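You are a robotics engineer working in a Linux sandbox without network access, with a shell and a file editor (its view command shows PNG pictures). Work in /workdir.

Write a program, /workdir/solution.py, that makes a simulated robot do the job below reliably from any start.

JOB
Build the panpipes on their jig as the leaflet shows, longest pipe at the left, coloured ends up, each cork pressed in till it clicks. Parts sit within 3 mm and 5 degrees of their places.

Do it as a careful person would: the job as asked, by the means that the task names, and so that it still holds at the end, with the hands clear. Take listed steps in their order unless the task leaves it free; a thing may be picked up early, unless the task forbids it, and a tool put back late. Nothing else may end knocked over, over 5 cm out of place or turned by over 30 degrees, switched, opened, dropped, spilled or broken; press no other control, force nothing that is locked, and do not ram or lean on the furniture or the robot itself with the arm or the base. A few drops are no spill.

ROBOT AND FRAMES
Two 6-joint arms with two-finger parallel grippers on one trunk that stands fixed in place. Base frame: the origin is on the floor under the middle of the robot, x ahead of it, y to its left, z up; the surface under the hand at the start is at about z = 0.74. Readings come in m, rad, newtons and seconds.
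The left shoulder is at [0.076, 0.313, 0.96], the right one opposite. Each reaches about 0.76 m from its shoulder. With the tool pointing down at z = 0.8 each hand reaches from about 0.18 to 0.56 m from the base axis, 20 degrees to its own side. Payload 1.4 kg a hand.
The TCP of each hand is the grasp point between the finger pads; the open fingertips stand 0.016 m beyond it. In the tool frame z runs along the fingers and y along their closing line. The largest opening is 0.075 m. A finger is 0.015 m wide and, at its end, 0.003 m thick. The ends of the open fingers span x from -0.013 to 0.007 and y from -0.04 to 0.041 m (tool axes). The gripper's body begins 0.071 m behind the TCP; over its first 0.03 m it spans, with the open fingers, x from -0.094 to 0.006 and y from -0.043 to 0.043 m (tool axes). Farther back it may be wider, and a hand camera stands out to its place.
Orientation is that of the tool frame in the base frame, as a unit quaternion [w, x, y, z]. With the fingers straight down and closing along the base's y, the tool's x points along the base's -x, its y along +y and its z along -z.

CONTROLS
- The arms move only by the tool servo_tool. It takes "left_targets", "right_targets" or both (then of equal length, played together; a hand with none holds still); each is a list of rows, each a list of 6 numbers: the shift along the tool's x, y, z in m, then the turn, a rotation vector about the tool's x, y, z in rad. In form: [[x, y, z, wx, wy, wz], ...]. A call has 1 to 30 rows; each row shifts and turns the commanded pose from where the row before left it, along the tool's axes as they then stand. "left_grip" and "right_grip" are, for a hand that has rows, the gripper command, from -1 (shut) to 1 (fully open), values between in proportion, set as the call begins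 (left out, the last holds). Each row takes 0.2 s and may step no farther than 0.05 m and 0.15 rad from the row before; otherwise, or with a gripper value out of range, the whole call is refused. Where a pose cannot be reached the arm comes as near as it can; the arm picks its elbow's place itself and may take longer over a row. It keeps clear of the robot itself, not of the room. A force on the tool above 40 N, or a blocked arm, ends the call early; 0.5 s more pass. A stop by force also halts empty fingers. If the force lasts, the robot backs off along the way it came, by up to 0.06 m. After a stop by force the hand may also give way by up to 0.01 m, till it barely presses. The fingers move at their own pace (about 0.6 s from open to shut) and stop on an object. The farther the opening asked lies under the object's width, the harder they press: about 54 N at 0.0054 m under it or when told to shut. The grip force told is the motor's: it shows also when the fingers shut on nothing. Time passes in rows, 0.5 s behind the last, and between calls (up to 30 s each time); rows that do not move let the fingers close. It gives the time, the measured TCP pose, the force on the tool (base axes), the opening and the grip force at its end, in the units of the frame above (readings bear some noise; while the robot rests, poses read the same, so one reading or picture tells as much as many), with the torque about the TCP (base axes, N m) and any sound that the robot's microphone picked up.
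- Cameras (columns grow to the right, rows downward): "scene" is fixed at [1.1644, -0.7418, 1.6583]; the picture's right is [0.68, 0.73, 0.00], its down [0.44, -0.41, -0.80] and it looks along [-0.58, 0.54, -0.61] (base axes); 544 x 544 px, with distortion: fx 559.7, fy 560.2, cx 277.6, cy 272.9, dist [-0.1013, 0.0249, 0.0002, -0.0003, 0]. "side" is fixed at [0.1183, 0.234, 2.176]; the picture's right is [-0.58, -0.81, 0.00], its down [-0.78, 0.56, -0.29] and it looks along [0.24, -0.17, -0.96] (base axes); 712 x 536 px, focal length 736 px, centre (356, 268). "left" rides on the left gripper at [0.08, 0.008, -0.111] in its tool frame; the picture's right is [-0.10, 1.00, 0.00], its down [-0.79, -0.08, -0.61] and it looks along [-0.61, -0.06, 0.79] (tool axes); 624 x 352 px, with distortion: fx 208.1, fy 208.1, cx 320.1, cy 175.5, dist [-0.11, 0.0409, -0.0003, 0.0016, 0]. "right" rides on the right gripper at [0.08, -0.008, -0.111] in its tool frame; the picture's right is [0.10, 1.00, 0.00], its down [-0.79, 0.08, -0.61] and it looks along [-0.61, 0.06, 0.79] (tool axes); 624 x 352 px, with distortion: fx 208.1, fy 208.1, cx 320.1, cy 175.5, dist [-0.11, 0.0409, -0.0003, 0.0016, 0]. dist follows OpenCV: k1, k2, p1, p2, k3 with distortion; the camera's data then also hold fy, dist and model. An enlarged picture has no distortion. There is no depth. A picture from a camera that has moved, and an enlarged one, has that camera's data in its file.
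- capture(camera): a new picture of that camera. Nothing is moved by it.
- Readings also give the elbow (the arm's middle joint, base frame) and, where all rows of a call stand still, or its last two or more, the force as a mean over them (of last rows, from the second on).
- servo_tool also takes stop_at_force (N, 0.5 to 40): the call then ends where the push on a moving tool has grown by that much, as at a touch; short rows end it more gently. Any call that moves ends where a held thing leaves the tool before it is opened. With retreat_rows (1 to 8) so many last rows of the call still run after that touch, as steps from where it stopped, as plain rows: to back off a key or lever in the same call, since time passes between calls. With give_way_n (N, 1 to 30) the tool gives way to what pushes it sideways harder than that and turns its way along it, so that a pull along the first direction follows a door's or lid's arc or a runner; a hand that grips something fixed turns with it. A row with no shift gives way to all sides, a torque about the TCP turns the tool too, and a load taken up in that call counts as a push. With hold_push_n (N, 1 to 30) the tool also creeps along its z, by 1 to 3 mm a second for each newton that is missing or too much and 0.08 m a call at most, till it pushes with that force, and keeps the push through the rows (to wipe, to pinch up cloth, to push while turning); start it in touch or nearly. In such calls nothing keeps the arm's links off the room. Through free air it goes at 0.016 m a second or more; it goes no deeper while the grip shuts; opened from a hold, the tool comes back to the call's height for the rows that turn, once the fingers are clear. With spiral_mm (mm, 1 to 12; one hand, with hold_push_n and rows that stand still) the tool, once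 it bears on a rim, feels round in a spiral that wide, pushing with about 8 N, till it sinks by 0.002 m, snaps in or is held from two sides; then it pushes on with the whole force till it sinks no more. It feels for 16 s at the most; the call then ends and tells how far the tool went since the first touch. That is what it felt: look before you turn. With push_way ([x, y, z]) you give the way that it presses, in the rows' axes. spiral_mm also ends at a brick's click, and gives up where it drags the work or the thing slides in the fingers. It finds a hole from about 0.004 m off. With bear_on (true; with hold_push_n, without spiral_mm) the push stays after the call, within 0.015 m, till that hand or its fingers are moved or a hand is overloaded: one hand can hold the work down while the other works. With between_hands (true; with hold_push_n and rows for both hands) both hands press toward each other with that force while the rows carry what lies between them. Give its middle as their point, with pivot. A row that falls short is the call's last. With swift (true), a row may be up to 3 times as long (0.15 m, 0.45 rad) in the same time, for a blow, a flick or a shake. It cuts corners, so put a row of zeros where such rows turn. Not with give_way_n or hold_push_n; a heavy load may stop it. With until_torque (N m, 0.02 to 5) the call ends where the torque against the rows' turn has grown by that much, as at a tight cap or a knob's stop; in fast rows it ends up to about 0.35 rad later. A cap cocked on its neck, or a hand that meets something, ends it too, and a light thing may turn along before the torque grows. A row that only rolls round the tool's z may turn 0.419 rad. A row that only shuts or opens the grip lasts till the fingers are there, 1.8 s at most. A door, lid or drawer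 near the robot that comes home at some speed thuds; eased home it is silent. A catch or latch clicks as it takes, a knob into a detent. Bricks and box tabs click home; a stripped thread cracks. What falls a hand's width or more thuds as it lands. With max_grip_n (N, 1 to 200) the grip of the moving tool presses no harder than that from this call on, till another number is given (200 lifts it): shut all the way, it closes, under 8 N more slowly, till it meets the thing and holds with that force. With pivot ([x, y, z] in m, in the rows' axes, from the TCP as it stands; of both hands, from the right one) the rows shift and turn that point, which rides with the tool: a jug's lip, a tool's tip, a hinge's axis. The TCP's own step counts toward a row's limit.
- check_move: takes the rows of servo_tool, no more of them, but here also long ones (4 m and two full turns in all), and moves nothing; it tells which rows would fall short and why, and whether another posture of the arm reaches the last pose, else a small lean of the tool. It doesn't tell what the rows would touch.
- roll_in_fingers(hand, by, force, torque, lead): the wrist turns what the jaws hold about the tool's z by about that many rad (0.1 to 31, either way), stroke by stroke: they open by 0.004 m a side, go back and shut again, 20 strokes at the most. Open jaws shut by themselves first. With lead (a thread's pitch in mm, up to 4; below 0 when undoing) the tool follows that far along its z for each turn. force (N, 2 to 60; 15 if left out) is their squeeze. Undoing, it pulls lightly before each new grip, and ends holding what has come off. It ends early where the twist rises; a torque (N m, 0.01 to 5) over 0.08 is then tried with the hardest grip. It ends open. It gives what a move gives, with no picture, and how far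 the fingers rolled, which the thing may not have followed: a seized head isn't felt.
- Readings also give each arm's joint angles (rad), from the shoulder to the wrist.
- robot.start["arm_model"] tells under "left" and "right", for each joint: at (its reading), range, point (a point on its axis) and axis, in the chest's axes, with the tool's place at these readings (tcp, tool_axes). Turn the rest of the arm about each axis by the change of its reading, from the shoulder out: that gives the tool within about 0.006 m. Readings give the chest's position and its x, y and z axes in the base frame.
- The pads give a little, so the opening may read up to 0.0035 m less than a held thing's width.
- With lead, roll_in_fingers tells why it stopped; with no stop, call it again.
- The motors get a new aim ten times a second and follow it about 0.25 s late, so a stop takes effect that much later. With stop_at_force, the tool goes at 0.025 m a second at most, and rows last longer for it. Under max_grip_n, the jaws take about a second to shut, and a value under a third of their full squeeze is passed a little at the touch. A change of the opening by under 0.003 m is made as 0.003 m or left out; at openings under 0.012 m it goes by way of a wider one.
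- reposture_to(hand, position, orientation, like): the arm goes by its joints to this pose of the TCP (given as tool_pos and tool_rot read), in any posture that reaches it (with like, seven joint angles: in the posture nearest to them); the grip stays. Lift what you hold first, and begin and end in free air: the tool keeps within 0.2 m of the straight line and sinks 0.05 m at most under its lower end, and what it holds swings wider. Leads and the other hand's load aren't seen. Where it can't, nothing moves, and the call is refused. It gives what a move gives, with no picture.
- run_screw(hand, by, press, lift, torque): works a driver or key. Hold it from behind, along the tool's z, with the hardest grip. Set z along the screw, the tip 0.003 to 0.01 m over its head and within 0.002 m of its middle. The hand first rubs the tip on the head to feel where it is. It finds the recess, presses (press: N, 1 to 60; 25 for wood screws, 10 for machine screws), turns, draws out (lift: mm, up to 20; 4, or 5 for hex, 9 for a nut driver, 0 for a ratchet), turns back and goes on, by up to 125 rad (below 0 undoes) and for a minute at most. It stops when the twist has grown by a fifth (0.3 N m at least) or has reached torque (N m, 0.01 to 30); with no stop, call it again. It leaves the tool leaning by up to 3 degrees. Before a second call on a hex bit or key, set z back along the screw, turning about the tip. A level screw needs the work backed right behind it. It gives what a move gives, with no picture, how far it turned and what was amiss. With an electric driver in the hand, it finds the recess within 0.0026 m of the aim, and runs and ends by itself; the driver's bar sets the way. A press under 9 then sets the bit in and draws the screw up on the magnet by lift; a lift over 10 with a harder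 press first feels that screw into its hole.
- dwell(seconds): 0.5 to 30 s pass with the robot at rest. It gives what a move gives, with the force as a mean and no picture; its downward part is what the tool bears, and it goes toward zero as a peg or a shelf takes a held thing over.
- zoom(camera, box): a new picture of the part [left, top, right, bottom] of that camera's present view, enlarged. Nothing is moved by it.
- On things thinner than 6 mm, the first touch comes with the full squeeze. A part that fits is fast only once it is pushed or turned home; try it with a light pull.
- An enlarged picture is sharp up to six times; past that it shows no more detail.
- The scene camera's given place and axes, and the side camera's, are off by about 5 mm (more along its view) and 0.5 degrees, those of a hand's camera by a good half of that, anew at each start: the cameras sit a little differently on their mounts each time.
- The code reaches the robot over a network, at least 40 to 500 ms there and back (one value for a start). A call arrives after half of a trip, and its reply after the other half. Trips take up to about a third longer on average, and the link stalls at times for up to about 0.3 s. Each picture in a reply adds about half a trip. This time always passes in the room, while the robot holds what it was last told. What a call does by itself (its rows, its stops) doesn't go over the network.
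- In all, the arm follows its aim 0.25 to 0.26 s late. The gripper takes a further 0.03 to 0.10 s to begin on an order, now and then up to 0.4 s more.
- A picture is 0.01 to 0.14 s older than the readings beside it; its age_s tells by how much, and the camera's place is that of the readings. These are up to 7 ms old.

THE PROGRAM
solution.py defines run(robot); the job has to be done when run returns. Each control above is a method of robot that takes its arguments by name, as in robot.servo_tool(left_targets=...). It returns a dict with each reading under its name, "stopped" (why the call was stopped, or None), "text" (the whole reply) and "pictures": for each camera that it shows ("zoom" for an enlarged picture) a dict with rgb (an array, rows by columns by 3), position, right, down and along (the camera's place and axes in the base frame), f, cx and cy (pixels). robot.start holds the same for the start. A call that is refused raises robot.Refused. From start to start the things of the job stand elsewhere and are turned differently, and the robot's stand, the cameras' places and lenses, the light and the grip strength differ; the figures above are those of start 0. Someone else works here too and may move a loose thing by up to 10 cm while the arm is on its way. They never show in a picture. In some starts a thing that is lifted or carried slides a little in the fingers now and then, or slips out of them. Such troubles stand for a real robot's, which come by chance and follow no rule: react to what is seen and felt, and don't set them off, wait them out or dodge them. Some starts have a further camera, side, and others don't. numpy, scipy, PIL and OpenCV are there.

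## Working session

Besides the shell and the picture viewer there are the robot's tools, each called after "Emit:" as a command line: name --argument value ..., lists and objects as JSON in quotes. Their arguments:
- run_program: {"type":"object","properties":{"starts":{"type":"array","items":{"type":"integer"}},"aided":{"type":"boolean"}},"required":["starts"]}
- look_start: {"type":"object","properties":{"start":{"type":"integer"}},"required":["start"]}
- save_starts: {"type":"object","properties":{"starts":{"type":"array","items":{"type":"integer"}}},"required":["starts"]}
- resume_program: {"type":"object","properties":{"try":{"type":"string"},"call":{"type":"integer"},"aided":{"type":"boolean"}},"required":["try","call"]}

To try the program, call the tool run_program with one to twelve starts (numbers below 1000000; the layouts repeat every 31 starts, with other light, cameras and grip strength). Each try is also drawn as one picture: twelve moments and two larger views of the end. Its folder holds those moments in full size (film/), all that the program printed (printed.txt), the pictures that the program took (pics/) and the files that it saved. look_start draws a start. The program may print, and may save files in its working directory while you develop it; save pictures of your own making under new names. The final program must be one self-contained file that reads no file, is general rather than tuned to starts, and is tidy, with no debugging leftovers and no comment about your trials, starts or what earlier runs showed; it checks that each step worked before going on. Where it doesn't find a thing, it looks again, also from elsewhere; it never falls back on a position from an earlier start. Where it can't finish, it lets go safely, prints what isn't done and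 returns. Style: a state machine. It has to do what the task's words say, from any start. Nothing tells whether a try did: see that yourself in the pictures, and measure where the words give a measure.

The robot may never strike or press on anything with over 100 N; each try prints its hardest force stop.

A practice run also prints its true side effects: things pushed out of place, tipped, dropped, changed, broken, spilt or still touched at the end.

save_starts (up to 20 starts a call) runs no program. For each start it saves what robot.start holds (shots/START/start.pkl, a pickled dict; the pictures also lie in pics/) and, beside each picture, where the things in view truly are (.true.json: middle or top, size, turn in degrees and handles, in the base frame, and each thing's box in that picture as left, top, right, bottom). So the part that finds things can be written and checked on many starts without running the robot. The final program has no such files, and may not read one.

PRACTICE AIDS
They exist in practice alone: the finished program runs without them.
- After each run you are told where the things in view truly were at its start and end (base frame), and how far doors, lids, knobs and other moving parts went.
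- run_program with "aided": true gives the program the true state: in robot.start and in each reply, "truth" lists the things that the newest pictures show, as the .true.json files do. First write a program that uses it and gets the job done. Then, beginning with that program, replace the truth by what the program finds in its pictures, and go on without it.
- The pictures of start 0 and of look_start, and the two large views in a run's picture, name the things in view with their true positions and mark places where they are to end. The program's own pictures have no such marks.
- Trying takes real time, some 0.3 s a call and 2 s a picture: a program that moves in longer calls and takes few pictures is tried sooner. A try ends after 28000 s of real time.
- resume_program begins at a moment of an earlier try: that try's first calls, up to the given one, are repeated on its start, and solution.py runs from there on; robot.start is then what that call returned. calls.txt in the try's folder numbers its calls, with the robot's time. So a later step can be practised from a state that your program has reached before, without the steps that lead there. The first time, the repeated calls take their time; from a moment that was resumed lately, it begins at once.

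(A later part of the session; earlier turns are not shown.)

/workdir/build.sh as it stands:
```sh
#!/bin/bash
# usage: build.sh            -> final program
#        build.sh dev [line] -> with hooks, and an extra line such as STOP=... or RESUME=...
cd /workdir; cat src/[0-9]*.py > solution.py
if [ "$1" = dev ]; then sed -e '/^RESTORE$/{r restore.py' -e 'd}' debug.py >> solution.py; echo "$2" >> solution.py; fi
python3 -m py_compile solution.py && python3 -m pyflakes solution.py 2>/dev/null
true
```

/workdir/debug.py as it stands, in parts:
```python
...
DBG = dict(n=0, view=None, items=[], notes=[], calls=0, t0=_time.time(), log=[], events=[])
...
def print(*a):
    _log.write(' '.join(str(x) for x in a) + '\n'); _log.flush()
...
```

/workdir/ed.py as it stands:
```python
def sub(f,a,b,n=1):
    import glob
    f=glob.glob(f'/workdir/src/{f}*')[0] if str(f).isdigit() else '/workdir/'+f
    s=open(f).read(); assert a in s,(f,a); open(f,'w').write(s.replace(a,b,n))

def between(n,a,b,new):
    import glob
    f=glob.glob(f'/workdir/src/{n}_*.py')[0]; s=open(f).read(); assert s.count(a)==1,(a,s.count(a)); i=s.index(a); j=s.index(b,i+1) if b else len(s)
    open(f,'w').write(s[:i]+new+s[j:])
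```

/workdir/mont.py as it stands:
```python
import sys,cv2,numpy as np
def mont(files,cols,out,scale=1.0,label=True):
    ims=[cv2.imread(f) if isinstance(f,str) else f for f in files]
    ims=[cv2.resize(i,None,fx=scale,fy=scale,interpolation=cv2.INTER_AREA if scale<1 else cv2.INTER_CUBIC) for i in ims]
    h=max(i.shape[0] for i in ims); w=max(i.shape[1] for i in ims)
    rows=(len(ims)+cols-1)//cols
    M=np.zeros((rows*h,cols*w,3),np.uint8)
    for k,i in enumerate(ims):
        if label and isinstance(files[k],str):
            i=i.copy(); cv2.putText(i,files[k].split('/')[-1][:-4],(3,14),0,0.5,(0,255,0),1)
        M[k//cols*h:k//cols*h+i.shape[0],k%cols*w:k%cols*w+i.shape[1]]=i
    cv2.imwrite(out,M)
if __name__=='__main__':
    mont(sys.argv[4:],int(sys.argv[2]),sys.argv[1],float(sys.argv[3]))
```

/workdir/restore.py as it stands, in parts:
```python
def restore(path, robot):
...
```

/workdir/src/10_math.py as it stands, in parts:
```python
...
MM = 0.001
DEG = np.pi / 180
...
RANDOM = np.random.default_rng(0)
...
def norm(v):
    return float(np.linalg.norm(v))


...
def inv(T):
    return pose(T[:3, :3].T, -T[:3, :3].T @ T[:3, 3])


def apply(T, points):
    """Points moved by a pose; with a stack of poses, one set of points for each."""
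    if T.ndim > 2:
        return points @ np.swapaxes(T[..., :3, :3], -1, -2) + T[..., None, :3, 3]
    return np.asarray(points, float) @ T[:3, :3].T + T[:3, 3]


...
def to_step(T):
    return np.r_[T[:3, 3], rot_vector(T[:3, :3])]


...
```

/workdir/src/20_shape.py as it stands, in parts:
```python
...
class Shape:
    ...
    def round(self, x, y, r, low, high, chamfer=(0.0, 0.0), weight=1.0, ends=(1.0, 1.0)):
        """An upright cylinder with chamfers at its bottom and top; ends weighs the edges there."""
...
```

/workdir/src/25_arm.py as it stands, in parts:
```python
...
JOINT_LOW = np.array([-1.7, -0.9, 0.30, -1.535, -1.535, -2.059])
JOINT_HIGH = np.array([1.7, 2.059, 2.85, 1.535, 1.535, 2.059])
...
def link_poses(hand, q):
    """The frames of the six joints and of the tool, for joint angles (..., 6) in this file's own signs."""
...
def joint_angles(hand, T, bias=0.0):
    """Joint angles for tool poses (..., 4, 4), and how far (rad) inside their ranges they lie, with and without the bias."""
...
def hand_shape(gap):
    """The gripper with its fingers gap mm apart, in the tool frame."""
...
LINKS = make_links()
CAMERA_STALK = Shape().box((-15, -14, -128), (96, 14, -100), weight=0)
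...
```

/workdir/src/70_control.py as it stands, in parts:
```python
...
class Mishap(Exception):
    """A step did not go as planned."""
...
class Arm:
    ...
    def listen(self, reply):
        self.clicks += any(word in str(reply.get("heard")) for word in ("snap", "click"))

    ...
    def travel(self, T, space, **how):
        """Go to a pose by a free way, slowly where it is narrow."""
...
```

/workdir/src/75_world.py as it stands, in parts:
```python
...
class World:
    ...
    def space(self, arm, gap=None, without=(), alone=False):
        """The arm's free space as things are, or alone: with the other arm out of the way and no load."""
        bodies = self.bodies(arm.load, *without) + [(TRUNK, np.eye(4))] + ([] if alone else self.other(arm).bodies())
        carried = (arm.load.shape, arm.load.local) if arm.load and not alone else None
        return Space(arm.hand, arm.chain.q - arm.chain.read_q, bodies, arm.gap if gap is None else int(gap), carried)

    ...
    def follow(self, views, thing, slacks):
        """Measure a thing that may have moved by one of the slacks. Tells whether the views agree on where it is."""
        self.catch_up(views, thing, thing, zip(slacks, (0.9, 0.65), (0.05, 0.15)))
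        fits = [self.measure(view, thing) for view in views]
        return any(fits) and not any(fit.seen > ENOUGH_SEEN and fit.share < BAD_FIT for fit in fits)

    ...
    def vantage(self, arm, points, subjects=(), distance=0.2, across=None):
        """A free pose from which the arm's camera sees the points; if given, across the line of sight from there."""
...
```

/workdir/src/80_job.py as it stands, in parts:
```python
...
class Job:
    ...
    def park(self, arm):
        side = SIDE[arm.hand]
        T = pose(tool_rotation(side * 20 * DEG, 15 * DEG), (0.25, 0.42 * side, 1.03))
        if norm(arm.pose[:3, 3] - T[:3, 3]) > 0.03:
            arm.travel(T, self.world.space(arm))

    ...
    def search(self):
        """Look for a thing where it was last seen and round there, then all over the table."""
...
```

View /workdir/runs/024_start9/film.png

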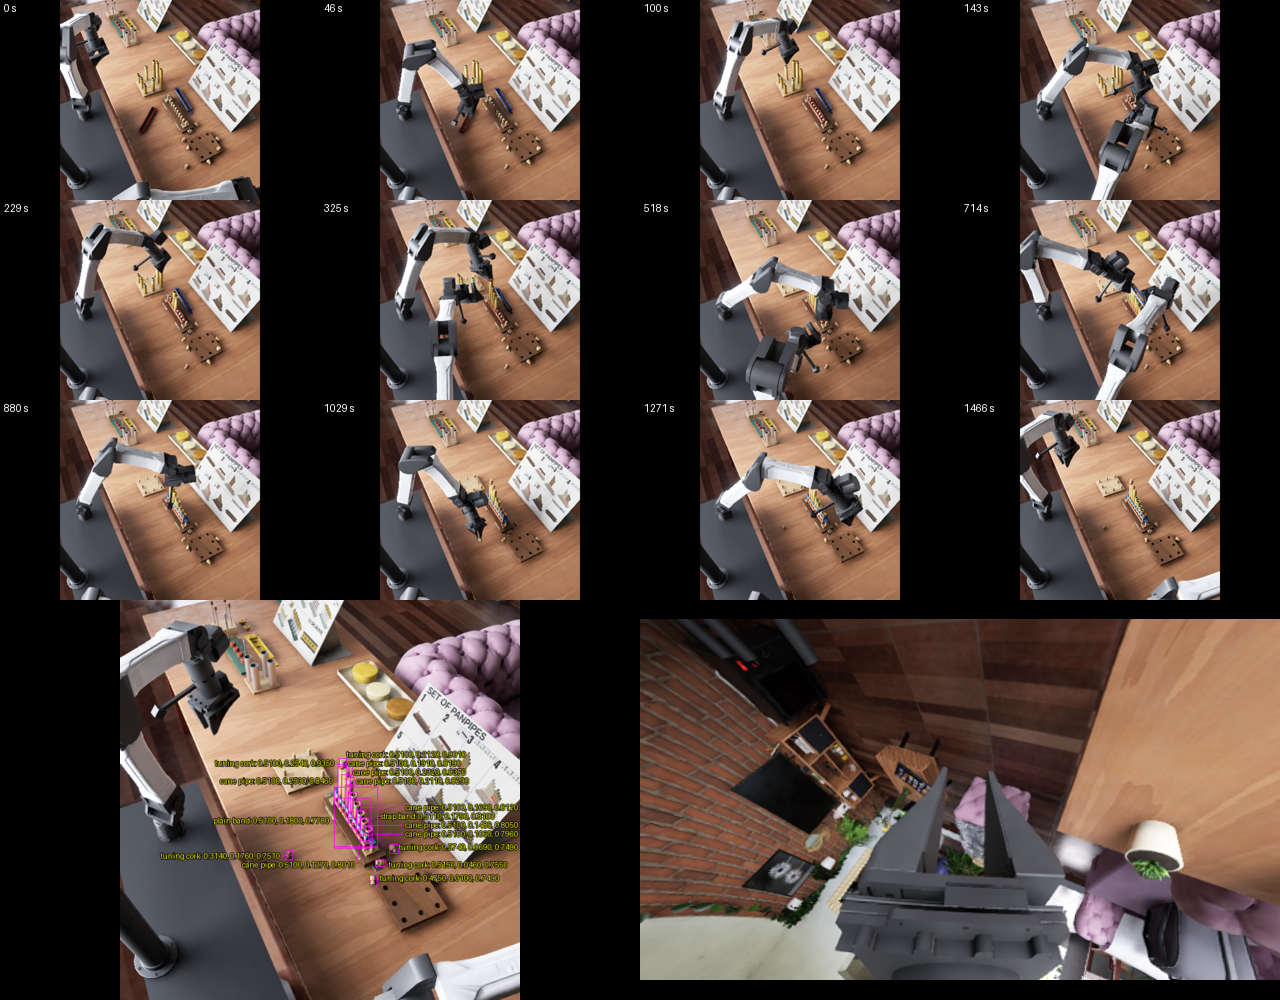

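```bash
cd /workdir && sed -n '677,790p' runs/024_start9/log.txt | sed 's/ sd\[.*//' | grep -v "pipe [35] \| jig " | cut -c1-140
```

```text
## cork at [354.7  53.5 749. ] cost 0.5 left w18 h-84/t45 -> pipe 4 [522.5 184.  876.9] 
== approach (call 598, 981s)
   #601 cork block 0.86/164 [1.8 0.6 2.2 -0.2 -0.1 0.2]
   #601 cork 0.89/79 [1.1 1.3 -6.0 -0.1 0.5 0.2]
   follow cork True [0.2 0.7 -4.1 -0.2 0.0 -0.0]
     602 line  err [ 0.7 -0.1 -1. ] turn [-0.12 -0.01 -0.12] F [-1.2  0.2  1.2] gap 27
   #603 cork block 0.87/99 [0.1 -0.1 0.1 -0.1 0.1 -0.0]
   #603 cork 0.82/68 [-0.4 0.0 -0.7 -0.2 0.0 -0.1]
     604 line  err [ 0.5  0.2 -0.8] turn [-0.06 -0.19 -0.17] F [-0.5  0.2  1.3] gap 27
== grasp (call 604, 992s)
     605 line  err [0.5 0.2 0. ] turn [-0.1  -0.23 -0.15] F [0.2 0.1 0.9] gap 27
     608 line  err [ 0.4 -0.3 -0.4] turn [-0.1  -0.09  0.05] F [ 0.7 -0.4 -1.8] gap 17
     609 line  err [-0.  -0.2  0. ] turn [-0.07 -0.04  0.01] F [ 0.9 -0.1 -1.7] gap 17
   #610 cork 0.83/37 [-0.6 1.1 -1.7 0.2 0.1 -0.2]
   follow cork True [-0.6 1.1 -1.7 0.2 0.1 -0.2]
== carry (call 610, 1000s)
   #613 cork 0.66/39 [0.6 -0.5 0.9 -0.1 0.2 0.0]
   #613 pipe 4 0.55/23 BAD [-0.3 0.3 -0.6 -0.2 0.3 0.0]
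   #614 pipe 4 1.00/5 BAD [0.0 -0.0 0.0 0.0 0.0 0.0]
   #613 cork 0.72/29 [-0.2 -0.0 -0.8 0.2 0.1 0.1]
   follow cork True [-0.7 -0.1 -3.9 0.4 -2.0 0.2]
  gate 9: part vs seat [-3.1  0.3 21.9] turn [-3.02  0.81  0.66]
   holding h-120/t44 watcher at [ 240.1  -86.5 1005.8]
== insert (call 614, 1013s)
     615 line h=15.0 err [-3.5 -1.3  6.9] turn [-3.    0.81  0.45] F [-0.5  0.1  1.2] gap 17
     616 line h=15.0 err [-4.4 -1.7  5.4] turn [-3.31  1.12  0.14] F [ 1.3 -1.1 -0.7] gap 17
   #617 cork 0.63/47 [0.3 0.4 -0.2 -0.1 -0.1 -0.0]
   #617 pipe 4 0.74/18 [-0.5 -0.2 0.2 -0.1 0.2 -0.0]
   #618 pipe 4 1.00/5 BAD [0.0 -0.0 0.0 0.0 0.0 0.0]
   #617 cork 0.73/29 [-0.0 -0.0 -0.2 -0.0 0.1 0.0]
  gate 9: part vs seat [-4.4 -1.2 20.3] turn [-3.02  0.92  0.36]
     619 line h=11.5 err [-5.9 -1.4  6.6] turn [-3.46  1.14  0.51] F [-0.2  0.5  0.6] gap 17
     620 line h=11.5 err [-6.3 -3.1  4.3] turn [-4.13  1.42  0.72] F [-2.2  2.1  0.3] gap 17
     621 line h=8.0 err [-8.3 -4.8  4.4] turn [-5.11  1.93  0.91] F [1.3 0.1 0.3] gap 17
     622 line h=5.0 err [-9.  -5.5  5.4] turn [-5.48  2.17  0.75] F [0.3 0.5 1.3] gap 17
   #623 cork 0.77/43 [-0.1 -0.0 -0.3 0.1 -0.2 -0.0]
   #623 pipe 4 0.90/23 [-0.2 -0.1 0.1 -0.1 0.0 -0.0]
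   #624 pipe 4 1.00/4 BAD [0.0 -0.0 0.0 0.0 -0.0 0.0]
   #623 cork 0.65/29 [-0.0 -0.1 -0.1 0.0 0.1 0.0]
  gate 9: part vs seat [-8.9 -4.8 10.4] turn [-5.42  2.11  0.8 ]
     625 line h=15.0 err [-8.2 -5.2  4. ] turn [-5.39  2.28  0.37] F [-2.   2.1  0.3] gap 17
     626 line h=15.0 err [-6.9 -4.8  1. ] turn [-4.81  1.96  0.4 ] F [ 0.3 -1.   0.7] gap 17
   #627 cork 0.63/47 [-0.1 0.3 -0.0 -0.0 -0.2 0.0]
   #627 pipe 4 0.94/14 BAD [-0.2 -0.1 0.1 -0.1 0.1 -0.0]
   #628 pipe 4 1.00/5 BAD [0.0 -0.0 0.0 0.0 0.0 0.0]
   #627 cork 0.75/28 [0.0 -0.1 -0.1 -0.0 -0.1 0.0]
  gate 9: part vs seat [-6.9 -5.1 15.6] turn [-4.86  2.12  0.41]
     629 line h=11.5 err [-9.3 -6.8  1. ] turn [-5.57  2.82  0.43] F [-2.3  2.  -0.3] gap 17
     630 line h=11.5 err [-11.   -9.   -1.1] turn [-6.53  3.27  0.38] F [-1.9  2.   1.1] gap 17
     631 line h=8.0 err [-13.3 -12.2  -2.3] turn [-7.68  4.51  0.72] F [-2.1  2.3 -0.7] gap 17
     632 line h=5.0 err [-14.  -13.7  -1.6] turn [-8.3   4.85  0.37] F [ 0.1 -0.6  0.4] gap 17
   #633 pipe 4 0.92/48 [0.1 -0.1 0.0 -0.1 -0.1 -0.0]
   #633 cork 0.75/48 [0.0 -0.0 -0.2 0.1 -0.1 -0.0]
   #634 pipe 4 1.00/3 BAD [0.0 -0.0 0.0 0.0 0.0 0.0]
   #633 cork 0.73/33 [-0.1 0.0 -0.0 0.1 0.1 0.0]
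  gate 9: part vs seat [-14.2 -13.1   3.2] turn [-8.32  4.84  0.46]
== release (call 634, 1048s)
   call 635 TEXT ['heard: thud']
   #638 cork 0.72/52 [0.0 0.4 -0.2 -0.2 -0.2 -0.0]
   #638 pipe 4 0.80/16 [-0.0 0.0 -0.0 -0.1 0.0 0.0]
   #639 cork 0.59/50 [-0.4 -0.5 0.6 -0.1 0.1 -0.1]
   #639 pipe 4 0.93/37 [0.0 -0.0 -0.1 0.0 -0.0 0.0]
   #638 cork 0.78/52 [-0.0 -0.0 0.0 -0.2 -0.0 -0.0]
   #639 cork 0.83/43 [-0.2 -0.2 -0.1 -0.7 1.3 -0.1]
   follow cork True [-0.2 -0.1 -12.7 -1.4 1.4 -0.2]
!! MISHAP the cork does not sit right
== recover (call 639, 1054s)
   #642 cork block 0.97/35 [0.1 0.2 -0.4 0.0 0.1 0.1]
   #642 cork 0.87/69 [-0.4 0.1 0.8 1.1 0.3 -0.0]
   #642 cork 0.88/69 [-0.4 0.1 0.5 0.6 0.2 -0.0]
== choose (call 642, 1062s)
## cork at [522.  184.3 866.3] cost 0.7 right w18 h59/t54 -> pipe 4 [522.3 184.3 876.9] 
== approach (call 642, 1063s)
   #646 pipe stand 0.70/45 [-3.0 -1.0 0.5 -0.2 0.2 0.5]
   #646 cork 0.82/19 [-1.8 0.2 -1.9 0.2 -0.0 -0.3]
     647 line  err [-21.    0.8  13.8] turn [5.22 4.78 0.97] F [-1.1 -1.4  0.6] gap 27
     648 line  err [-16.    2.1   3.5] turn [2.82 3.57 1.27] F [-3.5 -3.4 -0.2] gap 27
```

```bash
cd /workdir && cat > lag.py <<'E'
from dev import *
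np.set_printoptions(precision=1)
log=pickle.load(open(f'runs/{sys.argv[1]}/log.pkl','rb'))
for e in log:
    if int(sys.argv[2])<=e['n']<=int(sys.argv[3]):
        q=joint_angles(e['hand'],e['read'])[0]; a=joint_angles(e['hand'],e['aim'])[0]
        print(e['n'],e['hand'][0],e['state'][:5],'q',q/DEG,'lag',(a-q)/DEG,'F',e['force'],'T',np.round(e['torque'],2).tolist(),e['stopped'] or '')
E
python3 lag.py 024_start9 609 660; grep -n "^6[1-3][0-9] " runs/024_start9/calls.txt | head -20 | tr '\n' ';'
```

```text
609 l grasp q [-27.4  23.  129.2   2.6 -34.8  46.1] lag [ 0.  -0.4 -0.6  1.1 -0.4 -0.2] F [ 0.9 -0.1 -1.7] T [-0.03, -0.05, -0.02] 
611 l carry q [-33.3  48.1  68.   70.7  46.1  84.1] lag [-0.   0.2 -0.7  0.5  0.   0.4] F [-0.2  0.3  1.3] T [-0.02, 0.01, 0.01] 
612 r carry q [ 61.3   4.4 111.7  22.8 -27.  -10.8] lag [ 13.2   4.1   4.6 -18.7 -16.1  -6.8] F [1.  2.4 0.2] T [-0.08, 0.03, -0.03] 
615 l inser q [-33.3  48.   68.1  70.7  46.1  84.1] lag [-0.7  2.1 -0.8 -0.1  2.7  0.1] F [-0.5  0.1  1.2] T [-0.03, 0.0, 0.03] 
616 l inser q [-33.4  47.6  68.9  70.   45.7  84.6] lag [-0.8  3.2 -1.6  0.2  3.8 -0.4] F [ 1.3 -1.1 -0.7] T [0.02, 0.03, 0.0] 
619 l inser q [-33.5  47.5  69.3  69.8  45.3  84.4] lag [-0.8  4.2 -1.8 -0.4  4.6  0.2] F [-0.2  0.5  0.6] T [0.02, 0.03, -0.01] 
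620 l inser q [-33.5  47.7  69.   69.9  44.5  84.2] lag [-1.   5.5 -1.9 -1.   6.6  0.3] F [-2.2  2.1  0.3] T [-0.01, 0.02, -0.01] 
621 l inser q [-33.5  47.6  69.3  69.7  43.4  84. ] lag [-1.2  6.7 -2.1 -1.7  8.6  0.3] F [1.3 0.1 0.3] T [-0.01, 0.01, 0.02] 
622 l inser q [-33.5  47.4  69.9  69.1  43.   84.3] lag [-1.2  7.1 -2.3 -1.7  9.1 -0.1] F [0.3 0.5 1.3] T [-0.03, 0.06, 0.03] 
625 l inser q [-33.2  46.8  69.   70.4  42.9  84.9] lag [-1.5  7.  -2.5 -1.1  9.  -0.5] F [-2.   2.1  0.3] T [-0.03, -0.03, 0.01] 
626 l inser q [-33.6  47.4  69.   69.9  43.6  84.7] lag [-1.4  7.4 -2.8 -0.9  9.6 -0.4] F [ 0.3 -1.   0.7] T [-0.01, 0.01, -0.02] 
629 l inser q [-33.6  47.4  69.2  70.   42.6  84.7] lag [-1.5  8.4 -2.7 -1.9 11.8 -0.5] F [-2.3  2.  -0.3] T [-0.01, -0.01, -0.03] 
630 l inser q [-33.7  47.1  69.6  69.7  41.5  84.8] lag [-1.5  9.6 -3.2 -1.9 14.1 -0.7] F [-1.9  2.   1.1] T [-0.04, 0.03, 0.01] 
631 l inser q [-33.7  47.7  68.6  70.6  39.8  84.5] lag [-1.6 10.2 -2.2 -3.8 17.3 -0.5] F [-2.1  2.3 -0.7] T [-0.03, 0.0, -0.01] 
632 l inser q [-33.6  47.4  69.3  69.8  39.1  85. ] lag [-1.6 10.7 -2.5 -3.6 18.  -0.8] F [ 0.1 -0.6  0.4] T [-0.04, 0.01, 0.0] 
635 l relea q [-33.7  47.4  69.3  69.8  39.4  84.9] lag [-1.6 10.7 -2.4 -3.6 17.8 -0.6] F [-0.1  1.4 -0.1] T [-0.04, 0.04, -0.02] 
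636 l relea q [-33.7  47.4  69.3  69.8  39.4  84.9] lag [-1.6 10.7 -2.4 -3.6 17.8 -0.6] F [-1.3  0.4  0.6] T [-0.04, 0.0, -0.01] 
637 l relea q [-30.9  43.7  62.4  78.3  30.3  87.7] lag [-4.   9.8 -2.  -2.  17.5 -3.1] F [ 3.1 -1.7 -0.5] T [0.02, -0.03, 0.03] 
640 r recov q [-28.5   8.3  89.8  75.6 -10.9 -17.6] lag [  6.  -18.3  17.2 -13.1   6.8   2.4] F [-0.1 -0.1 -1. ] T [-0.03, 0.0, -0.02] 
641 l recov q [-16.7  44.   53.3  70.2   4.5  -0.5] lag [-6.5  4.6 -0.2 -5.3 17.9  1.2] F [ 0.9 -0.7  0.9] T [-0.01, 0.0, -0.06] 
643 l appro q [ 39.8   3.2 100.6  80.4   2.2  18.6] lag [-12.8  -9.2   2.2  -6.7  11.1  -8.4] F [-0.3 -0.7  2.4] T [-0.03, -0.04, 0.0] 
644 r appro q [ 11.   39.6  62.4  48.1   8.6 -14.3] lag [ 11.1 -13.2  10.1 -12.9  -6.6   1.6] F [-7.5 -1.2 -2.7] T [-0.02, 0.05, 0.06] 
645 r appro q [41.2 48.4 60.5 15.5 21.5 -1.3] lag [ 10.5  -1.9  -3.   -3.8 -10.   -7.8] F [-6.1 -4.6 -1.1] T [0.05, -0.01, -0.01] 
647 r appro q [44.4 53.  57.9 15.3 17.9 -3.3] lag [  9.8   0.3  -6.4  -2.2 -10.1  -8.7] F [-1.1 -1.4  0.6] T [-0.01, 0.01, 0.0] 
648 r appro q [44.7 55.6 54.2 17.8 16.4 -5.6] lag [  9.7   0.9  -7.9  -1.8 -10.4  -8.3] F [-3.5 -3.4 -0.2] T [0.02, 0.04, -0.01] 
649 r appro q [44.7 57.2 51.4 19.2 14.9 -6.5] lag [  9.6   1.   -8.1  -1.9 -10.4  -8.4] F [1.1 0.5 0.6] T [0.0, 0.04, -0.02] 
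651 r appro q [44.8 57.8 53.1 16.2 13.8 -7.1] lag [  9.3   1.2  -8.2  -1.5 -10.   -8.5] F [-1.5 -0.8  1.1] T [0.07, -0.06, -0.01] 
652 r appro q [44.6 57.7 53.6 15.6 13.8 -7.6] lag [  9.2   1.8  -9.4  -0.4 -10.4  -8.4] F [-0.4  0.8  1.9] T [0.05, -0.02, 0.02] 
653 r appro q [44.5 57.9 53.3 15.6 13.7 -7.6] lag [  9.2   1.8  -9.7   0.2 -10.6  -8.6] F [1.3 1.9 1.4] T [0.04, -0.08, 0.06] 
654 r grasp q [44.8 58.3 53.5 14.3 13.5 -8. ] lag [  8.9   2.   -9.5   0.7 -10.5  -8.4] F [0.3 1.8 4.2] T [-0.04, -0.07, -0.01] 
655 r grasp q [44.7 58.8 52.6 15.2 13.7 -8.3] lag [  8.9   1.8  -8.8   0.3 -11.   -8.2] F [-4.2 -3.2  3.3] T [0.03, -0.1, 0.03] 
656 r grasp q [44.7 58.5 53.5 14.  14.  -8.2] lag [  8.8   2.1  -9.7   1.7 -11.5  -8.2] F [-2.3 -1.4  3.9] T [-0.04, -0.11, 0.0] 
657 r grasp q [44.6 58.6 52.9 14.4 13.7 -8. ] lag [  8.9   2.   -9.1   1.3 -11.2  -8.4] F [1.2 2.2 7.4] T [-0.04, 0.0, 0.05] 
658 r grasp q [44.6 58.6 52.9 14.4 13.7 -8. ] lag [  8.9   2.   -9.1   1.3 -11.2  -8.4] F [0.6 0.7 5.9] T [-0.01, 0.01, 0.01] 
659 r recov q [44.8 58.7 52.9 15.  13.6 -8.1] lag [  8.7   1.9  -9.    0.7 -11.1  -8.3] F [-3.3 -0.8  3.1] T [0.08, -0.04, 0.06] 
660 r recov q [44.8 58.7 52.9 15.  13.6 -8.1] lag [  8.7   1.9  -9.    0.7 -11.1  -8.3] F [-3.5 -1.1  3.9] T [0.08, -0.08, 0.02] 
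610:610 1029.1 s zoom;611:611 1035.0 s servo_tool;612:612 1039.4 s servo_tool;613:613 1039.5 s zoom;614:614 1039.7 s zoom;615:615 1042.0 s servo_tool;616:616 1043.3 s servo_tool;617:617 1043.4 s zoom;618:618 1043.6 s zoom;619:619 1045.4 s servo_tool;620:620 1047.1 s servo_tool;621:621 1049.3 s servo_tool;622:622 1052.0 s servo_tool;623:623 1052.1 s zoom;624:624 1052.3 s zoom;625:625 1054.8 s servo_tool;626:626 1056.7 s servo_tool;627:627 1056.8 s zoom;628:628 1057.0 s zoom;629:629 1059.5 s servo_tool;
```

```bash
cd /workdir && ls runs/024_start9/ck06* && cat > solution.py <<'E'
E
./build.sh dev 'RESUME="/workdir/runs/024_start9/ck0610.pkl"
_sv=Arm.servo
def _sv2(self,aims,opening=None,**how):
    rows=[to_step(inv(a) @ b).tolist() for a, b in zip([self.aim] + aims, aims)]
    c=self.robot.check_move(**{self.hand+"_targets":rows}); _b.print("CHECK",self.hand,len(rows),{k:v for k,v in c.items() if k not in ("pictures",)})
    _sv(self,aims,opening,**how); _b.print(self.reply["text"][:900] if self.hand=="right" else "")
Arm.servo=_sv2
STOP=lambda job: job.state=="insert"'
```

```text
runs/024_start9/ck0610.pkl
runs/024_start9/ck0614.pkl
runs/024_start9/ck0639.pkl
runs/024_start9/ck0642.pkl
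runs/024_start9/ck0658.pkl
runs/024_start9/ck0665.pkl
runs/024_start9/ck0686.pkl
runs/024_start9/ck0691.pkl
runs/024_start9/ck0695.pkl
```

Emit:
resume_program --try "024_start9" --call 610

```text
start 9: the program ran to its end; ended at 1043 s after 6 calls; force stops 0; side effects: pp cork4 is still touched; picture: runs/025_start9/film.png
truly, at the start (base frame, m): plain band middle [0.352, 0.215, 0.748], turned 42.0 degrees; strap band middle [0.597, 0.253, 0.748], turned -94.0 degrees; cane pipe middle [0.521, 0.442, 0.838], turned -91.0 degrees; cane pipe middle [0.52, 0.39, 0.829], turned -91.0 degrees; cane pipe middle [0.522, 0.494, 0.821], turned -91.0 degrees; cane pipe middle [0.47, 0.495, 0.81], turned -91.0 degrees; cane pipe middle [0.468, 0.391, 0.804], turned -91.0 degrees; cane pipe middle [0.417, 0.444, 0.797], turned -91.0 degrees; cane pipe middle [0.416, 0.392, 0.792], turned -91.0 degrees; cane pipe middle [0.418, 0.496, 0.788], turned -91.0 degrees; tuning cork middle [0.464, 0.019, 0.749], turned -164.0 degrees; tuning cork middle [0.461, -0.03, 0.749], turned 55.0 degrees; tuning cork middle [0.403, -0.112, 0.749], turned -150.0 degrees; tuning cork middle [0.515, 0.046, 0.755], turned 0.0 degrees; tuning cork middle [0.512, -0.14, 0.749], turned -90.0 degrees; tuning cork middle [0.574, 0.069, 0.749], turned -83.0 degrees
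truly, at the end (base frame, m): plain band middle [0.51, 0.18, 0.778], turned -90.0 degrees; strap band middle [0.511, 0.179, 0.81], turned -90.0 degrees; cane pipe middle [0.51, 0.253, 0.846], turned 121.0 degrees; cane pipe middle [0.51, 0.232, 0.837], turned -160.0 degrees; cane pipe middle [0.51, 0.211, 0.829], turned -160.0 degrees; cane pipe middle [0.51, 0.19, 0.819], turned -90.0 degrees; cane pipe middle [0.51, 0.17, 0.812], turned 38.0 degrees; cane pipe middle [0.51, 0.148, 0.805], turned 37.0 degrees; cane pipe middle [0.51, 0.127, 0.801], turned 46.0 degrees; cane pipe middle [0.51, 0.106, 0.797], turned -160.0 degrees; tuning cork middle [0.464, 0.019, 0.749], turned -164.0 degrees; tuning cork middle [0.51, 0.211, 0.901], turned -131.0 degrees; tuning cork middle [0.51, 0.253, 0.935], turned -177.0 degrees; tuning cork middle [0.515, 0.046, 0.755], turned 0.0 degrees; tuning cork middle [0.507, 0.19, 0.905], turned -127.0 degrees; tuning cork middle [0.574, 0.069, 0.749], turned -83.0 degrees
CHECK left 25 {'stopped': None, 'text': 'every row is in reach', 'every row is in reach': ''}

CHECK right 30 {'stopped': None, 'text': 'every row is in reach', 'every row is in reach': ''}
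clock: 1042.1
left_tool_pos: [0.5098, 0.1841, 0.9265]
left_tool_rot: [-0.218, 0.797, 0.455, 0.332]
left_ft_force: [-0.1, 0.2, 1.6]
left_mean force: [-0.2, 0.3, 1.16]
left_ft_torque: [-0.01, 0.04, -0.01]
left_finger_gap: 0.0168
left_finger_force: 28.3
left_joint angles: [0.583, 0.838, 0.0, 1.192, 1.23, 2.381, -1.47]
left_elbow: [0.2409, 0.181, 1.1369]
right_tool_pos: [0.4899, -0.0633, 0.9662]
right_tool_rot: [-0.512, 0.776, -0.349, -0.119]
right_ft_force: [-3.0, -1.0, 0.3]
right_mean force: [-3.48, -0.4, -0.16]
right_ft_torque: [0.0, 0.0, -0.05]
right_finger_gap: 0.0238
right_finger_force: 0.1
right_joint angles: [0.288, 0.307, 0.0, 1.88, 0.206, 0.656, -1.627]
right_elbow: [0.156, -0.272, 1.212]
right joints allow a turn about the tool's z of: [3.84, -0.349]
chest position: [-0.0, 0.0001, 0.9601]
chest axes: [[1.0, 0.0, 0.0], [0.0, 1.0, 0.0], [0.0, 0.0, 1.0]]
calls 614 real 363s cpu 2s open 5 clicked 0 unseen []
```

```bash
cd /workdir && ls src && ./build.sh dev 'def run(robot):
    log=_pickle.load(open("/workdir/runs/024_start9/log.pkl","rb")); e={x["n"]:x for x in log}
    job=restore("/workdir/runs/024_start9/ck0610.pkl",robot); DBG["job"]=job; w=job.world
    w.left.take_reading(robot.start); w.left.aim=e[611]["aim"]
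    arm=w.right; goal=joint_angles("right",e[612]["aim"])[0]; q0=joint_angles("right",arm.aim)[0]
    aims=list(link_poses("right",np.linspace(q0,goal,29)[1:])[6])
    rows=[to_step(inv(a) @ b).tolist() for a, b in zip([arm.aim] + aims, aims)]
    _b.print("CHECK",robot.check_move(right_targets=rows)["text"])
    arm.servo(aims+aims[-1:]*2); _b.print(arm.reply["text"][-900:]); _b.print("lag",(goal-arm.chain.read_q)/DEG)
    arm.servo([arm.aim]*3); _b.print("lag",(goal-arm.chain.read_q)/DEG)
    aims=aims[-2::-1]
    arm.servo(aims+aims[-1:]*2); _b.print("lag",(joint_angles("right",arm.aim)[0]-arm.chain.read_q)/DEG)'; tail -3 solution.py
```

```text
00_head.py
10_math.py
20_shape.py
25_arm.py
30_things.py
40_vision.py
50_belief.py
60_planning.py
70_control.py
75_world.py
78_moves.py
80_job.py
90_run.py
    arm.servo([arm.aim]*3); _b.print("lag",(goal-arm.chain.read_q)/DEG)
    aims=aims[-2::-1]
    arm.servo(aims+aims[-1:]*2); _b.print("lag",(joint_angles("right",arm.aim)[0]-arm.chain.read_q)/DEG)
```

Emit:
resume_program --try "024_start9" --call 611

```text
start 9: the program ran to its end; ended at 1049 s after 4 calls; force stops 0; side effects: pp cork4 is still touched; picture: runs/026_start9/film.png
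truly, at the start (base frame, m): plain band middle [0.352, 0.215, 0.748], turned 42.0 degrees; strap band middle [0.597, 0.253, 0.748], turned -94.0 degrees; cane pipe middle [0.521, 0.442, 0.838], turned -91.0 degrees; cane pipe middle [0.52, 0.39, 0.829], turned -91.0 degrees; cane pipe middle [0.522, 0.494, 0.821], turned -91.0 degrees; cane pipe middle [0.47, 0.495, 0.81], turned -91.0 degrees; cane pipe middle [0.468, 0.391, 0.804], turned -91.0 degrees; cane pipe middle [0.417, 0.444, 0.797], turned -91.0 degrees; cane pipe middle [0.416, 0.392, 0.792], turned -91.0 degrees; cane pipe middle [0.418, 0.496, 0.788], turned -91.0 degrees; tuning cork middle [0.464, 0.019, 0.749], turned -164.0 degrees; tuning cork middle [0.461, -0.03, 0.749], turned 55.0 degrees; tuning cork middle [0.403, -0.112, 0.749], turned -150.0 degrees; tuning cork middle [0.515, 0.046, 0.755], turned 0.0 degrees; tuning cork middle [0.512, -0.14, 0.749], turned -90.0 degrees; tuning cork middle [0.574, 0.069, 0.749], turned -83.0 degrees
truly, at the end (base frame, m): plain band middle [0.51, 0.18, 0.778], turned -90.0 degrees; strap band middle [0.511, 0.179, 0.81], turned -90.0 degrees; cane pipe middle [0.51, 0.253, 0.846], turned 121.0 degrees; cane pipe middle [0.51, 0.232, 0.837], turned -160.0 degrees; cane pipe middle [0.51, 0.211, 0.829], turned -160.0 degrees; cane pipe middle [0.51, 0.19, 0.819], turned -90.0 degrees; cane pipe middle [0.51, 0.17, 0.812], turned 38.0 degrees; cane pipe middle [0.51, 0.148, 0.805], turned 37.0 degrees; cane pipe middle [0.51, 0.127, 0.801], turned 46.0 degrees; cane pipe middle [0.51, 0.106, 0.797], turned -160.0 degrees; tuning cork middle [0.464, 0.019, 0.749], turned -164.0 degrees; tuning cork middle [0.51, 0.211, 0.901], turned -131.0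 degrees; tuning cork middle [0.51, 0.253, 0.935], turned -177.0 degrees; tuning cork middle [0.515, 0.046, 0.755], turned 0.0 degrees; tuning cork middle [0.507, 0.189, 0.905], turned -127.0 degrees; tuning cork middle [0.574, 0.069, 0.749], turned -83.0 degrees
CHECK right hand would fall short: row 25, 26, 27, 28 (row 25: the arm would meet the other arm; short by 0.008 m and 0.017 rad; another posture of the arm reaches the last pose)
.1839, 0.9264]
left_tool_rot: [-0.217, 0.797, 0.457, 0.33]
left_ft_force: [-0.8, 0.8, 1.2]
left_ft_torque: [-0.01, 0.0, 0.01]
left_finger_gap: 0.0168
left_finger_force: 28.0
left_joint angles: [0.583, 0.84, 0.0, 1.189, 1.234, 2.377, -1.466]
left_elbow: [0.2409, 0.1811, 1.1361]
right_tool_pos: [0.3483, 0.0037, 0.9817]
right_tool_rot: [0.46, -0.454, 0.752, -0.13]
right_ft_force: [0.0, -0.6, 0.2]
right_ft_torque: [-0.03, 0.04, -0.02]
right_finger_gap: 0.0238
right_finger_force: 0.2
right_joint angles: [1.082, 0.105, 0.0, 2.005, 0.218, 2.227, -0.295]
right_elbow: [0.0819, -0.2579, 1.2229]
right hand out of reach, approached as far as the arm can: row 25 (row 25: the arm would meet the other arm; short by 0.008 m and 0.017 rad)
right joints allow a turn about the tool's z of: [2.443, -1.745]
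chest position: [-0.0, 0.0001, 0.9601]
chest axes: [[1.0, 0.0, 0.0], [0.0, 1.0, 0.0], [0.0, 0.0, 1.0]]
lag [12.56  2.62  1.25 -8.27 -5.53 -0.66]
lag [12.54  2.63  1.24 -8.28 -5.52 -0.68]
lag [ 7.86 -8.61 13.28 -7.62  5.02  0.49]
```

```bash
cd /workdir && cat > t6.py <<'E'
from scenes import *
np.set_printoptions(precision=1)
def links(hand,q,gap):
    F=link_poses(hand,q); return {'upper':(LINKS[1],F[1]),'fore':(LINKS[2],F[2]),'wrist':(LINKS[3],F[3]),'hand':(hand_shape(gap),F[6]),'cam':(CAMERA_STALK,F[6])}
def near(ql,qr,gl=17,gr=24):
    L,R_=links('left',ql,gl),links('right',qr,gr); out=[]
    for a,(s,T) in L.items():
        for b,(t,U) in R_.items():
            d=np.linalg.norm(apply(T,s.balls[:,:3])[:,None]-apply(U,t.balls[:,:3]),axis=-1)-s.balls[:,3,None]-t.balls[:,3]
            out.append((round(d.min()/MM),a,b))
    return sorted(out)[:3]
if __name__=='__main__':
  for run in ('022_start1','023_start0','023_start9','023_start20','023_start23','024_start9'):
    log=pickle.load(open(f'runs/{run}/log.pkl','rb')); cur={}; ds=[]; big=[]
    for e in log:
        q=joint_angles(e['hand'],e['read'])[0]; cur[e['hand']]=(q,e['gap']); lag=(joint_angles(e['hand'],e['aim'])[0]-q)/DEG
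        if np.abs(lag).max()>3.5 and e['state']!='press': big.append(e['n'])
        if len(cur)==2:
            d=near(cur['left'][0],cur['right'][0],cur['left'][1],cur['right'][1]); ds.append((d[0],e['n']))
            if run[:3]=='024' and e['n'] in (612,615,620,632): print(e['n'],d)
    seen=[]
    for d,n in sorted(ds):
        if all(abs(n-m)>15 for _,m in seen): seen.append((d,n))
    print(run,big[:8],seen[:4])
E
export OMP_NUM_THREADS=1; python3 t6.py
```

```text
022_start1 [970, 1073] [((7, 'hand', 'hand'), 507), ((22, 'hand', 'hand'), 618), ((24, 'hand', 'hand'), 485), ((24, 'hand', 'hand'), 816)]
023_start0 [] [((16, 'hand', 'hand'), 310), ((19, 'hand', 'hand'), 270), ((25, 'hand', 'hand'), 39), ((26, 'hand', 'hand'), 351)]
023_start9 [] [((19, 'upper', 'wrist'), 40), ((22, 'hand', 'hand'), 79), ((37, 'wrist', 'hand'), 220), ((39, 'hand', 'hand'), 114)]
023_start20 [] [((16, 'hand', 'hand'), 747), ((17, 'hand', 'fore'), 445), ((19, 'hand', 'hand'), 815), ((20, 'hand', 'hand'), 689)]
023_start23 [373, 911, 912, 913, 914, 915, 916, 917] [((4, 'hand', 'hand'), 1042), ((8, 'hand', 'hand'), 1065), ((25, 'hand', 'hand'), 524), ((34, 'cam', 'wrist'), 997)]
612 [(26, 'fore', 'hand'), (36, 'fore', 'wrist'), (59, 'upper', 'wrist')]
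615 [(26, 'fore', 'hand'), (36, 'fore', 'wrist'), (59, 'upper', 'wrist')]
620 [(24, 'fore', 'hand'), (35, 'fore', 'wrist'), (59, 'upper', 'wrist')]
632 [(24, 'fore', 'hand'), (35, 'fore', 'wrist'), (59, 'upper', 'wrist')]
024_start9 [612, 616, 619, 620, 621, 622, 625, 626] [((24, 'fore', 'hand'), 571), ((24, 'fore', 'hand'), 619), ((24, 'fore', 'hand'), 635), ((42, 'wrist', 'hand'), 538)]
```

```bash
cd /workdir && python3 lag.py 023_start23 370 378; python3 lag.py 023_start23 908 914; python3 lag.py 022_start1 969 971;  python3 lag.py 022_start1 1072 1074
```

```text
370 r grasp q [ 16.7  80.5  33.5  56.8  29.1 107.4] lag [ 0.2  0.2  0.2  0.8 -1.6  0.3] F [6.7 0.3 4.5] T [-0.4, -0.05, -0.01] 
371 r grasp q [ 16.7  80.9  32.8  57.3  29.2 107.3] lag [ 0.2 -0.1  0.8  0.3 -1.7  0.3] F [4.9 0.7 4. ] T [-0.32, -0.02, -0.02] 
372 r grasp q [ 16.8  79.7  32.4  59.4  29.1 107.3] lag [ 0.1 -0.5  0.7 -0.3 -0.6  0.1] F [ 4.1  0.4 -2.5] T [0.06, 0.03, 0.0] 
373 r grasp q [ 16.8  79.2  26.1  66.1  29.1 107.1] lag [ 0.1 -2.3  4.4 -2.5 -0.7  0.3] F [-7.1 -2.4  0.6] T [0.02, 0.01, 0.0] 
374 r carry q [ 13.4  30.5 131.9  26.   30.1  75. ] lag [ 0.1 -0.5  0.4 -0.  -0.1  0.3] F [-0.6  1.   1. ] T [-0.03, -0.01, -0.01] 
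375 r inser q [ 13.7  32.8 130.4  25.2  30.3  75.1] lag [0.  0.  0.  0.1 0.  0.1] F [-0.4 -1.   3.2] T [0.12, 0.07, -0.02] 
376 r inser q [ 13.6  33.6 129.6  25.4  30.7  75.3] lag [ 0.  -0.4  0.2  0.2 -0.2  0.1] F [-1.4  0.4  1.9] T [0.01, 0.03, 0.05] 
377 r inser q [ 13.5  34.9 129.5  24.5  30.9  75.1] lag [ 0.1 -0.2  0.3 -0.3 -0.5  0.3] F [-0.8  0.1  2.7] T [-0.05, -0.02, 0.0] 
378 r relea q [ 13.6  35.  129.3  24.5  30.9  75.2] lag [ 0.  -0.3  0.4 -0.4 -0.5  0.2] F [-2.4  0.7  1.9] T [0.03, 0.03, 0.0] 
910 l recov q [  5.   49.7  37.   78.6 -29.1  56.5] lag [-0.3  0.9 -2.3  1.3  0.2 -0.4] F [-3.   0.3 -1. ] T [0.06, 0.01, 0.0] 
911 l recov q [  4.9  53.   26.2  86.1 -29.1  56.6] lag [-0.2  3.8 -8.1  4.2  0.2 -0.4] F [-3.2 -0.4 -2.2] T [0.0, -0.03, -0.01] 
912 l recov q [  4.9  50.9  26.6  87.8 -29.   56.5] lag [-0.1  3.  -6.5  3.3 -0.  -0.3] F [3.4 1.  1.2] T [0.01, -0.03, 0.0] 
913 l recov q [  5.   47.9  29.   88.2 -29.   56.6] lag [-0.3  3.9 -8.5  4.6  0.1 -0.4] F [3.1 0.4 0.6] T [0.01, -0.02, -0.02] 
914 l recov q [  5.1  45.   31.7  88.3 -29.1  56.5] lag [-0.4  4.4 -9.8  5.4  0.2 -0.3] F [ 1.7  0.1 -0.1] T [0.02, 0.01, 0.03] 
969 l press q [-30.1  40.1  57.1  64.1   1.8 -11.9] lag [ 0.3  3.3  1.   6.5 -0.9  0.2] F [-1.2  0.  -0.2] T [-0.05, -0.02, 0.0] stopped in row 3 (left hand): the force on the tool passed its limit at 42 N (the readings are from after the stop); the commanded pose is now the measured one
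970 l recov q [-30.2  37.2  51.8  63.4   2.  -11.6] lag [ 0.2  4.6 -2.2  6.6 -0.4  0. ] F [-1.5  1.  -0.7] T [-0.04, 0.0, 0.02] 
971 l press q [-30.4  40.2  47.9  72.    2.5 -11.5] lag [ 0.5  4.7 -2.1  6.6 -1.  -0.1] F [-3.7  2.9 -0.4] T [-0.04, -0.03, 0.01] 
1072 l press q [-30.3  41.8  47.7  74.4   1.8 -11.8] lag [ 0.4  3.8 -0.5  5.6 -0.8  0.2] F [-2.7  1.6 -2.5] T [-0.01, 0.01, 0.02] 
1073 l finis q [ 37.3 -11.  111.4  74.3 -14.3  13.6] lag [-2.2  3.  -8.8  9.6  7.7 -1.6] F [1.7 0.3 0. ] T [0.03, -0.02, 0.02] 
```

```bash
cd /workdir && python3 - <<'E'
from ed import sub,between
between(70,"        self.aim = link_poses(self.hand, self.chain.read_q + self.lead)[6] if","    def follow(",'''        self.aim = aims[-1]
        self.listen(reply)
        if reply["stopped"] or "out of reach" in reply["text"]:
            self.aim, self.lead = self.read, np.zeros(6)
            raise Mishap(f"the {self.hand} arm was stopped: {reply['stopped'] or 'it could go no farther'}")

''')
sub(70,"link_poses(self.hand, motors + self.lead)[6]:","link_poses(self.hand, np.clip(motors + self.lead, JOINT_LOW, JOINT_HIGH))[6]:")
E
cat > probe.txt <<'E'
def run(robot):
    job=restore("/workdir/runs/024_start9/ck0442.pkl" if 0 else "/workdir/runs/023_start9/ck0330.pkl",robot); DBG["job"]=job; w=job.world; out=[]
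    def links(hand,q,gap):
        F=link_poses(hand,q); return [(LINKS[1],F[1]),(LINKS[2],F[2]),(LINKS[3],F[3]),(hand_shape(gap),F[6]),(CAMERA_STALK,F[6])]
    def balls(hand,q,gap): return np.vstack([np.c_[apply(T,s.balls[:,:3]),s.balls[:,3]] for s,T in links(hand,q,gap)])
    def dist(A,B): return (np.linalg.norm(A[:,None,:3]-B[:,:3],axis=-1)-A[:,3,None]-B[:,3]).min()
    for rnd in range(8):
        stay,go=(w.left,w.right) if rnd%2==0 else (w.right,w.left)
        job.park(go)
        c=np.array([0.45,0.05,0.85])+RANDOM.normal(size=3)*[0.05,0.08,0.02]
        stay.travel(w.vantage(stay,c+0.02*np.array(list(itertools.product((-1,1),repeat=3))),[],0.14),w.space(stay))
        A=balls(stay.hand,stay.chain.read_q,stay.gap); q0=joint_angles(go.hand,go.aim)[0]; n=0
        while n<45:
            goal=RANDOM.uniform(JOINT_LOW+.1,JOINT_HIGH-.1); 
            if link_poses(go.hand,goal)[6][2,3]<0.78 or link_poses(go.hand,goal)[6][0,3]<0.25 or dist(A,balls(go.hand,goal,go.gap))>-0.005: continue
            ss=np.linspace(0,1,120); ds=np.array([dist(A,balls(go.hand,q0+s*(goal-q0),go.gap)) for s in ss])
            a=ss[np.argmax(ds<0.085)]; b=ss[np.argmax(ds<-0.004)]
            qs=q0+np.r_[np.linspace(0,a,10)[1:-1],np.linspace(a,b,22)][:,None]*(goal-q0); aims=list(link_poses(go.hand,qs)[6])
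            rows=[to_step(inv(x) @ y).tolist() for x, y in zip([go.aim] + aims, aims)]
            try: text=robot.check_move(**{go.hand+"_targets":rows})["text"]
            except robot.Refused as r: text="refused "+str(r)
            out.append(dict(stay=stay.hand,qs=qs,q=stay.chain.read_q.copy(),gaps=(stay.gap,go.gap),text=text)); n+=1
    _pickle.dump(out,open("probe.pkl","wb"))
E
./build.sh dev "$(cat probe.txt)"
```

```text
(no output)
```

Emit:
resume_program --try "023_start9" --call 330

```text
start 9: the program ran to its end; ended at 768 s after 376 calls; force stops 0; side effects: none; picture: runs/027_start9/film.png
truly, at the start (base frame, m): plain band middle [0.352, 0.215, 0.748], turned 42.0 degrees; strap band middle [0.597, 0.253, 0.748], turned -94.0 degrees; cane pipe middle [0.521, 0.442, 0.838], turned -91.0 degrees; cane pipe middle [0.52, 0.39, 0.829], turned -91.0 degrees; cane pipe middle [0.522, 0.494, 0.821], turned -91.0 degrees; cane pipe middle [0.47, 0.495, 0.81], turned -91.0 degrees; cane pipe middle [0.468, 0.391, 0.804], turned -91.0 degrees; cane pipe middle [0.417, 0.444, 0.797], turned -91.0 degrees; cane pipe middle [0.416, 0.392, 0.792], turned -91.0 degrees; cane pipe middle [0.418, 0.496, 0.788], turned -91.0 degrees; tuning cork middle [0.464, 0.019, 0.749], turned -164.0 degrees; tuning cork middle [0.461, -0.03, 0.749], turned 55.0 degrees; tuning cork middle [0.403, -0.112, 0.749], turned -150.0 degrees; tuning cork middle [0.515, 0.046, 0.755], turned 0.0 degrees; tuning cork middle [0.512, -0.14, 0.749], turned -90.0 degrees; tuning cork middle [0.574, 0.069, 0.749], turned -83.0 degrees
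truly, at the end (base frame, m): plain band middle [0.51, 0.18, 0.778], turned -90.0 degrees; strap band middle [0.597, 0.253, 0.748], turned -94.0 degrees; cane pipe middle [0.51, 0.253, 0.846], turned 121.0 degrees; cane pipe middle [0.51, 0.233, 0.837], turned -160.0 degrees; cane pipe middle [0.51, 0.211, 0.829], turned -160.0 degrees; cane pipe middle [0.51, 0.191, 0.819], turned -90.0 degrees; cane pipe middle [0.51, 0.17, 0.813], turned 38.0 degrees; cane pipe middle [0.51, 0.148, 0.805], turned 37.0 degrees; cane pipe middle [0.51, 0.127, 0.801], turned 46.0 degrees; cane pipe middle [0.51, 0.106, 0.797], turned -160.0 degrees; tuning cork middle [0.464, 0.019, 0.749], turned -164.0 degrees; tuning cork middle [0.461, -0.03, 0.749], turned 55.0 degrees; tuning cork middle [0.403, -0.112, 0.749], turned -150.0 degrees; tuning cork middle [0.515, 0.046, 0.755], turned 0.0 degrees; tuning cork middle [0.512, -0.14, 0.749], turned -90.0 degrees; tuning cork middle [0.574, 0.069, 0.749], turned -83.0 degrees
```

```bash
cd /workdir && cat > t7.py <<'E'
from t6 import *
import re,collections
P=pickle.load(open('runs/027_start9/probe.pkl','rb')); why=collections.Counter(); by=collections.defaultdict(list)
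for p in P:
    m=re.search(r'\(row (\d+): ([^;]*)',p['text']); why[m.group(2) if m else p['text'][:40]]+=1
    k=int(m.group(1))-1 if m else len(p['qs'])-1
    if m and 'other arm' not in m.group(2): continue
    q=p['qs'][k]; d=near(p['q'],q,*p['gaps']) if p['stay']=='left' else near(q,p['q'],*p['gaps'][::-1])
    by[tuple(sorted(d[0][1:]))].append(d[0][0] if m else -99)
print(why)
for k,v in by.items(): print(k,len(v),np.percentile(v,[0,10,50,90,100]))
E
export OMP_NUM_THREADS=1; python3 t7.py
```

```text
Counter({'every row is in reach': 246, 'the arm would meet the other arm': 114})
('hand', 'hand') 79 [-99. -99. -99. -99.   1.]
('hand', 'wrist') 90 [-99.  -99.  -99.    2.1   5. ]
('cam', 'wrist') 22 [-99.  -99.  -99.  -16.2   2. ]
('wrist', 'wrist') 29 [-99.  -99.  -99.   -3.8   0. ]
('fore', 'wrist') 63 [-99.  -99.  -99.   -4.4  16. ]
('fore', 'fore') 10 [-99.  -99.   -8.    9.2  11. ]
('cam', 'fore') 5 [-99.  -99.  -10.    1.4   7. ]
('fore', 'hand') 34 [-99.  -99.   -0.5   4.7  16. ]
('cam', 'hand') 28 [-99. -99. -99. -99.   4.]
```

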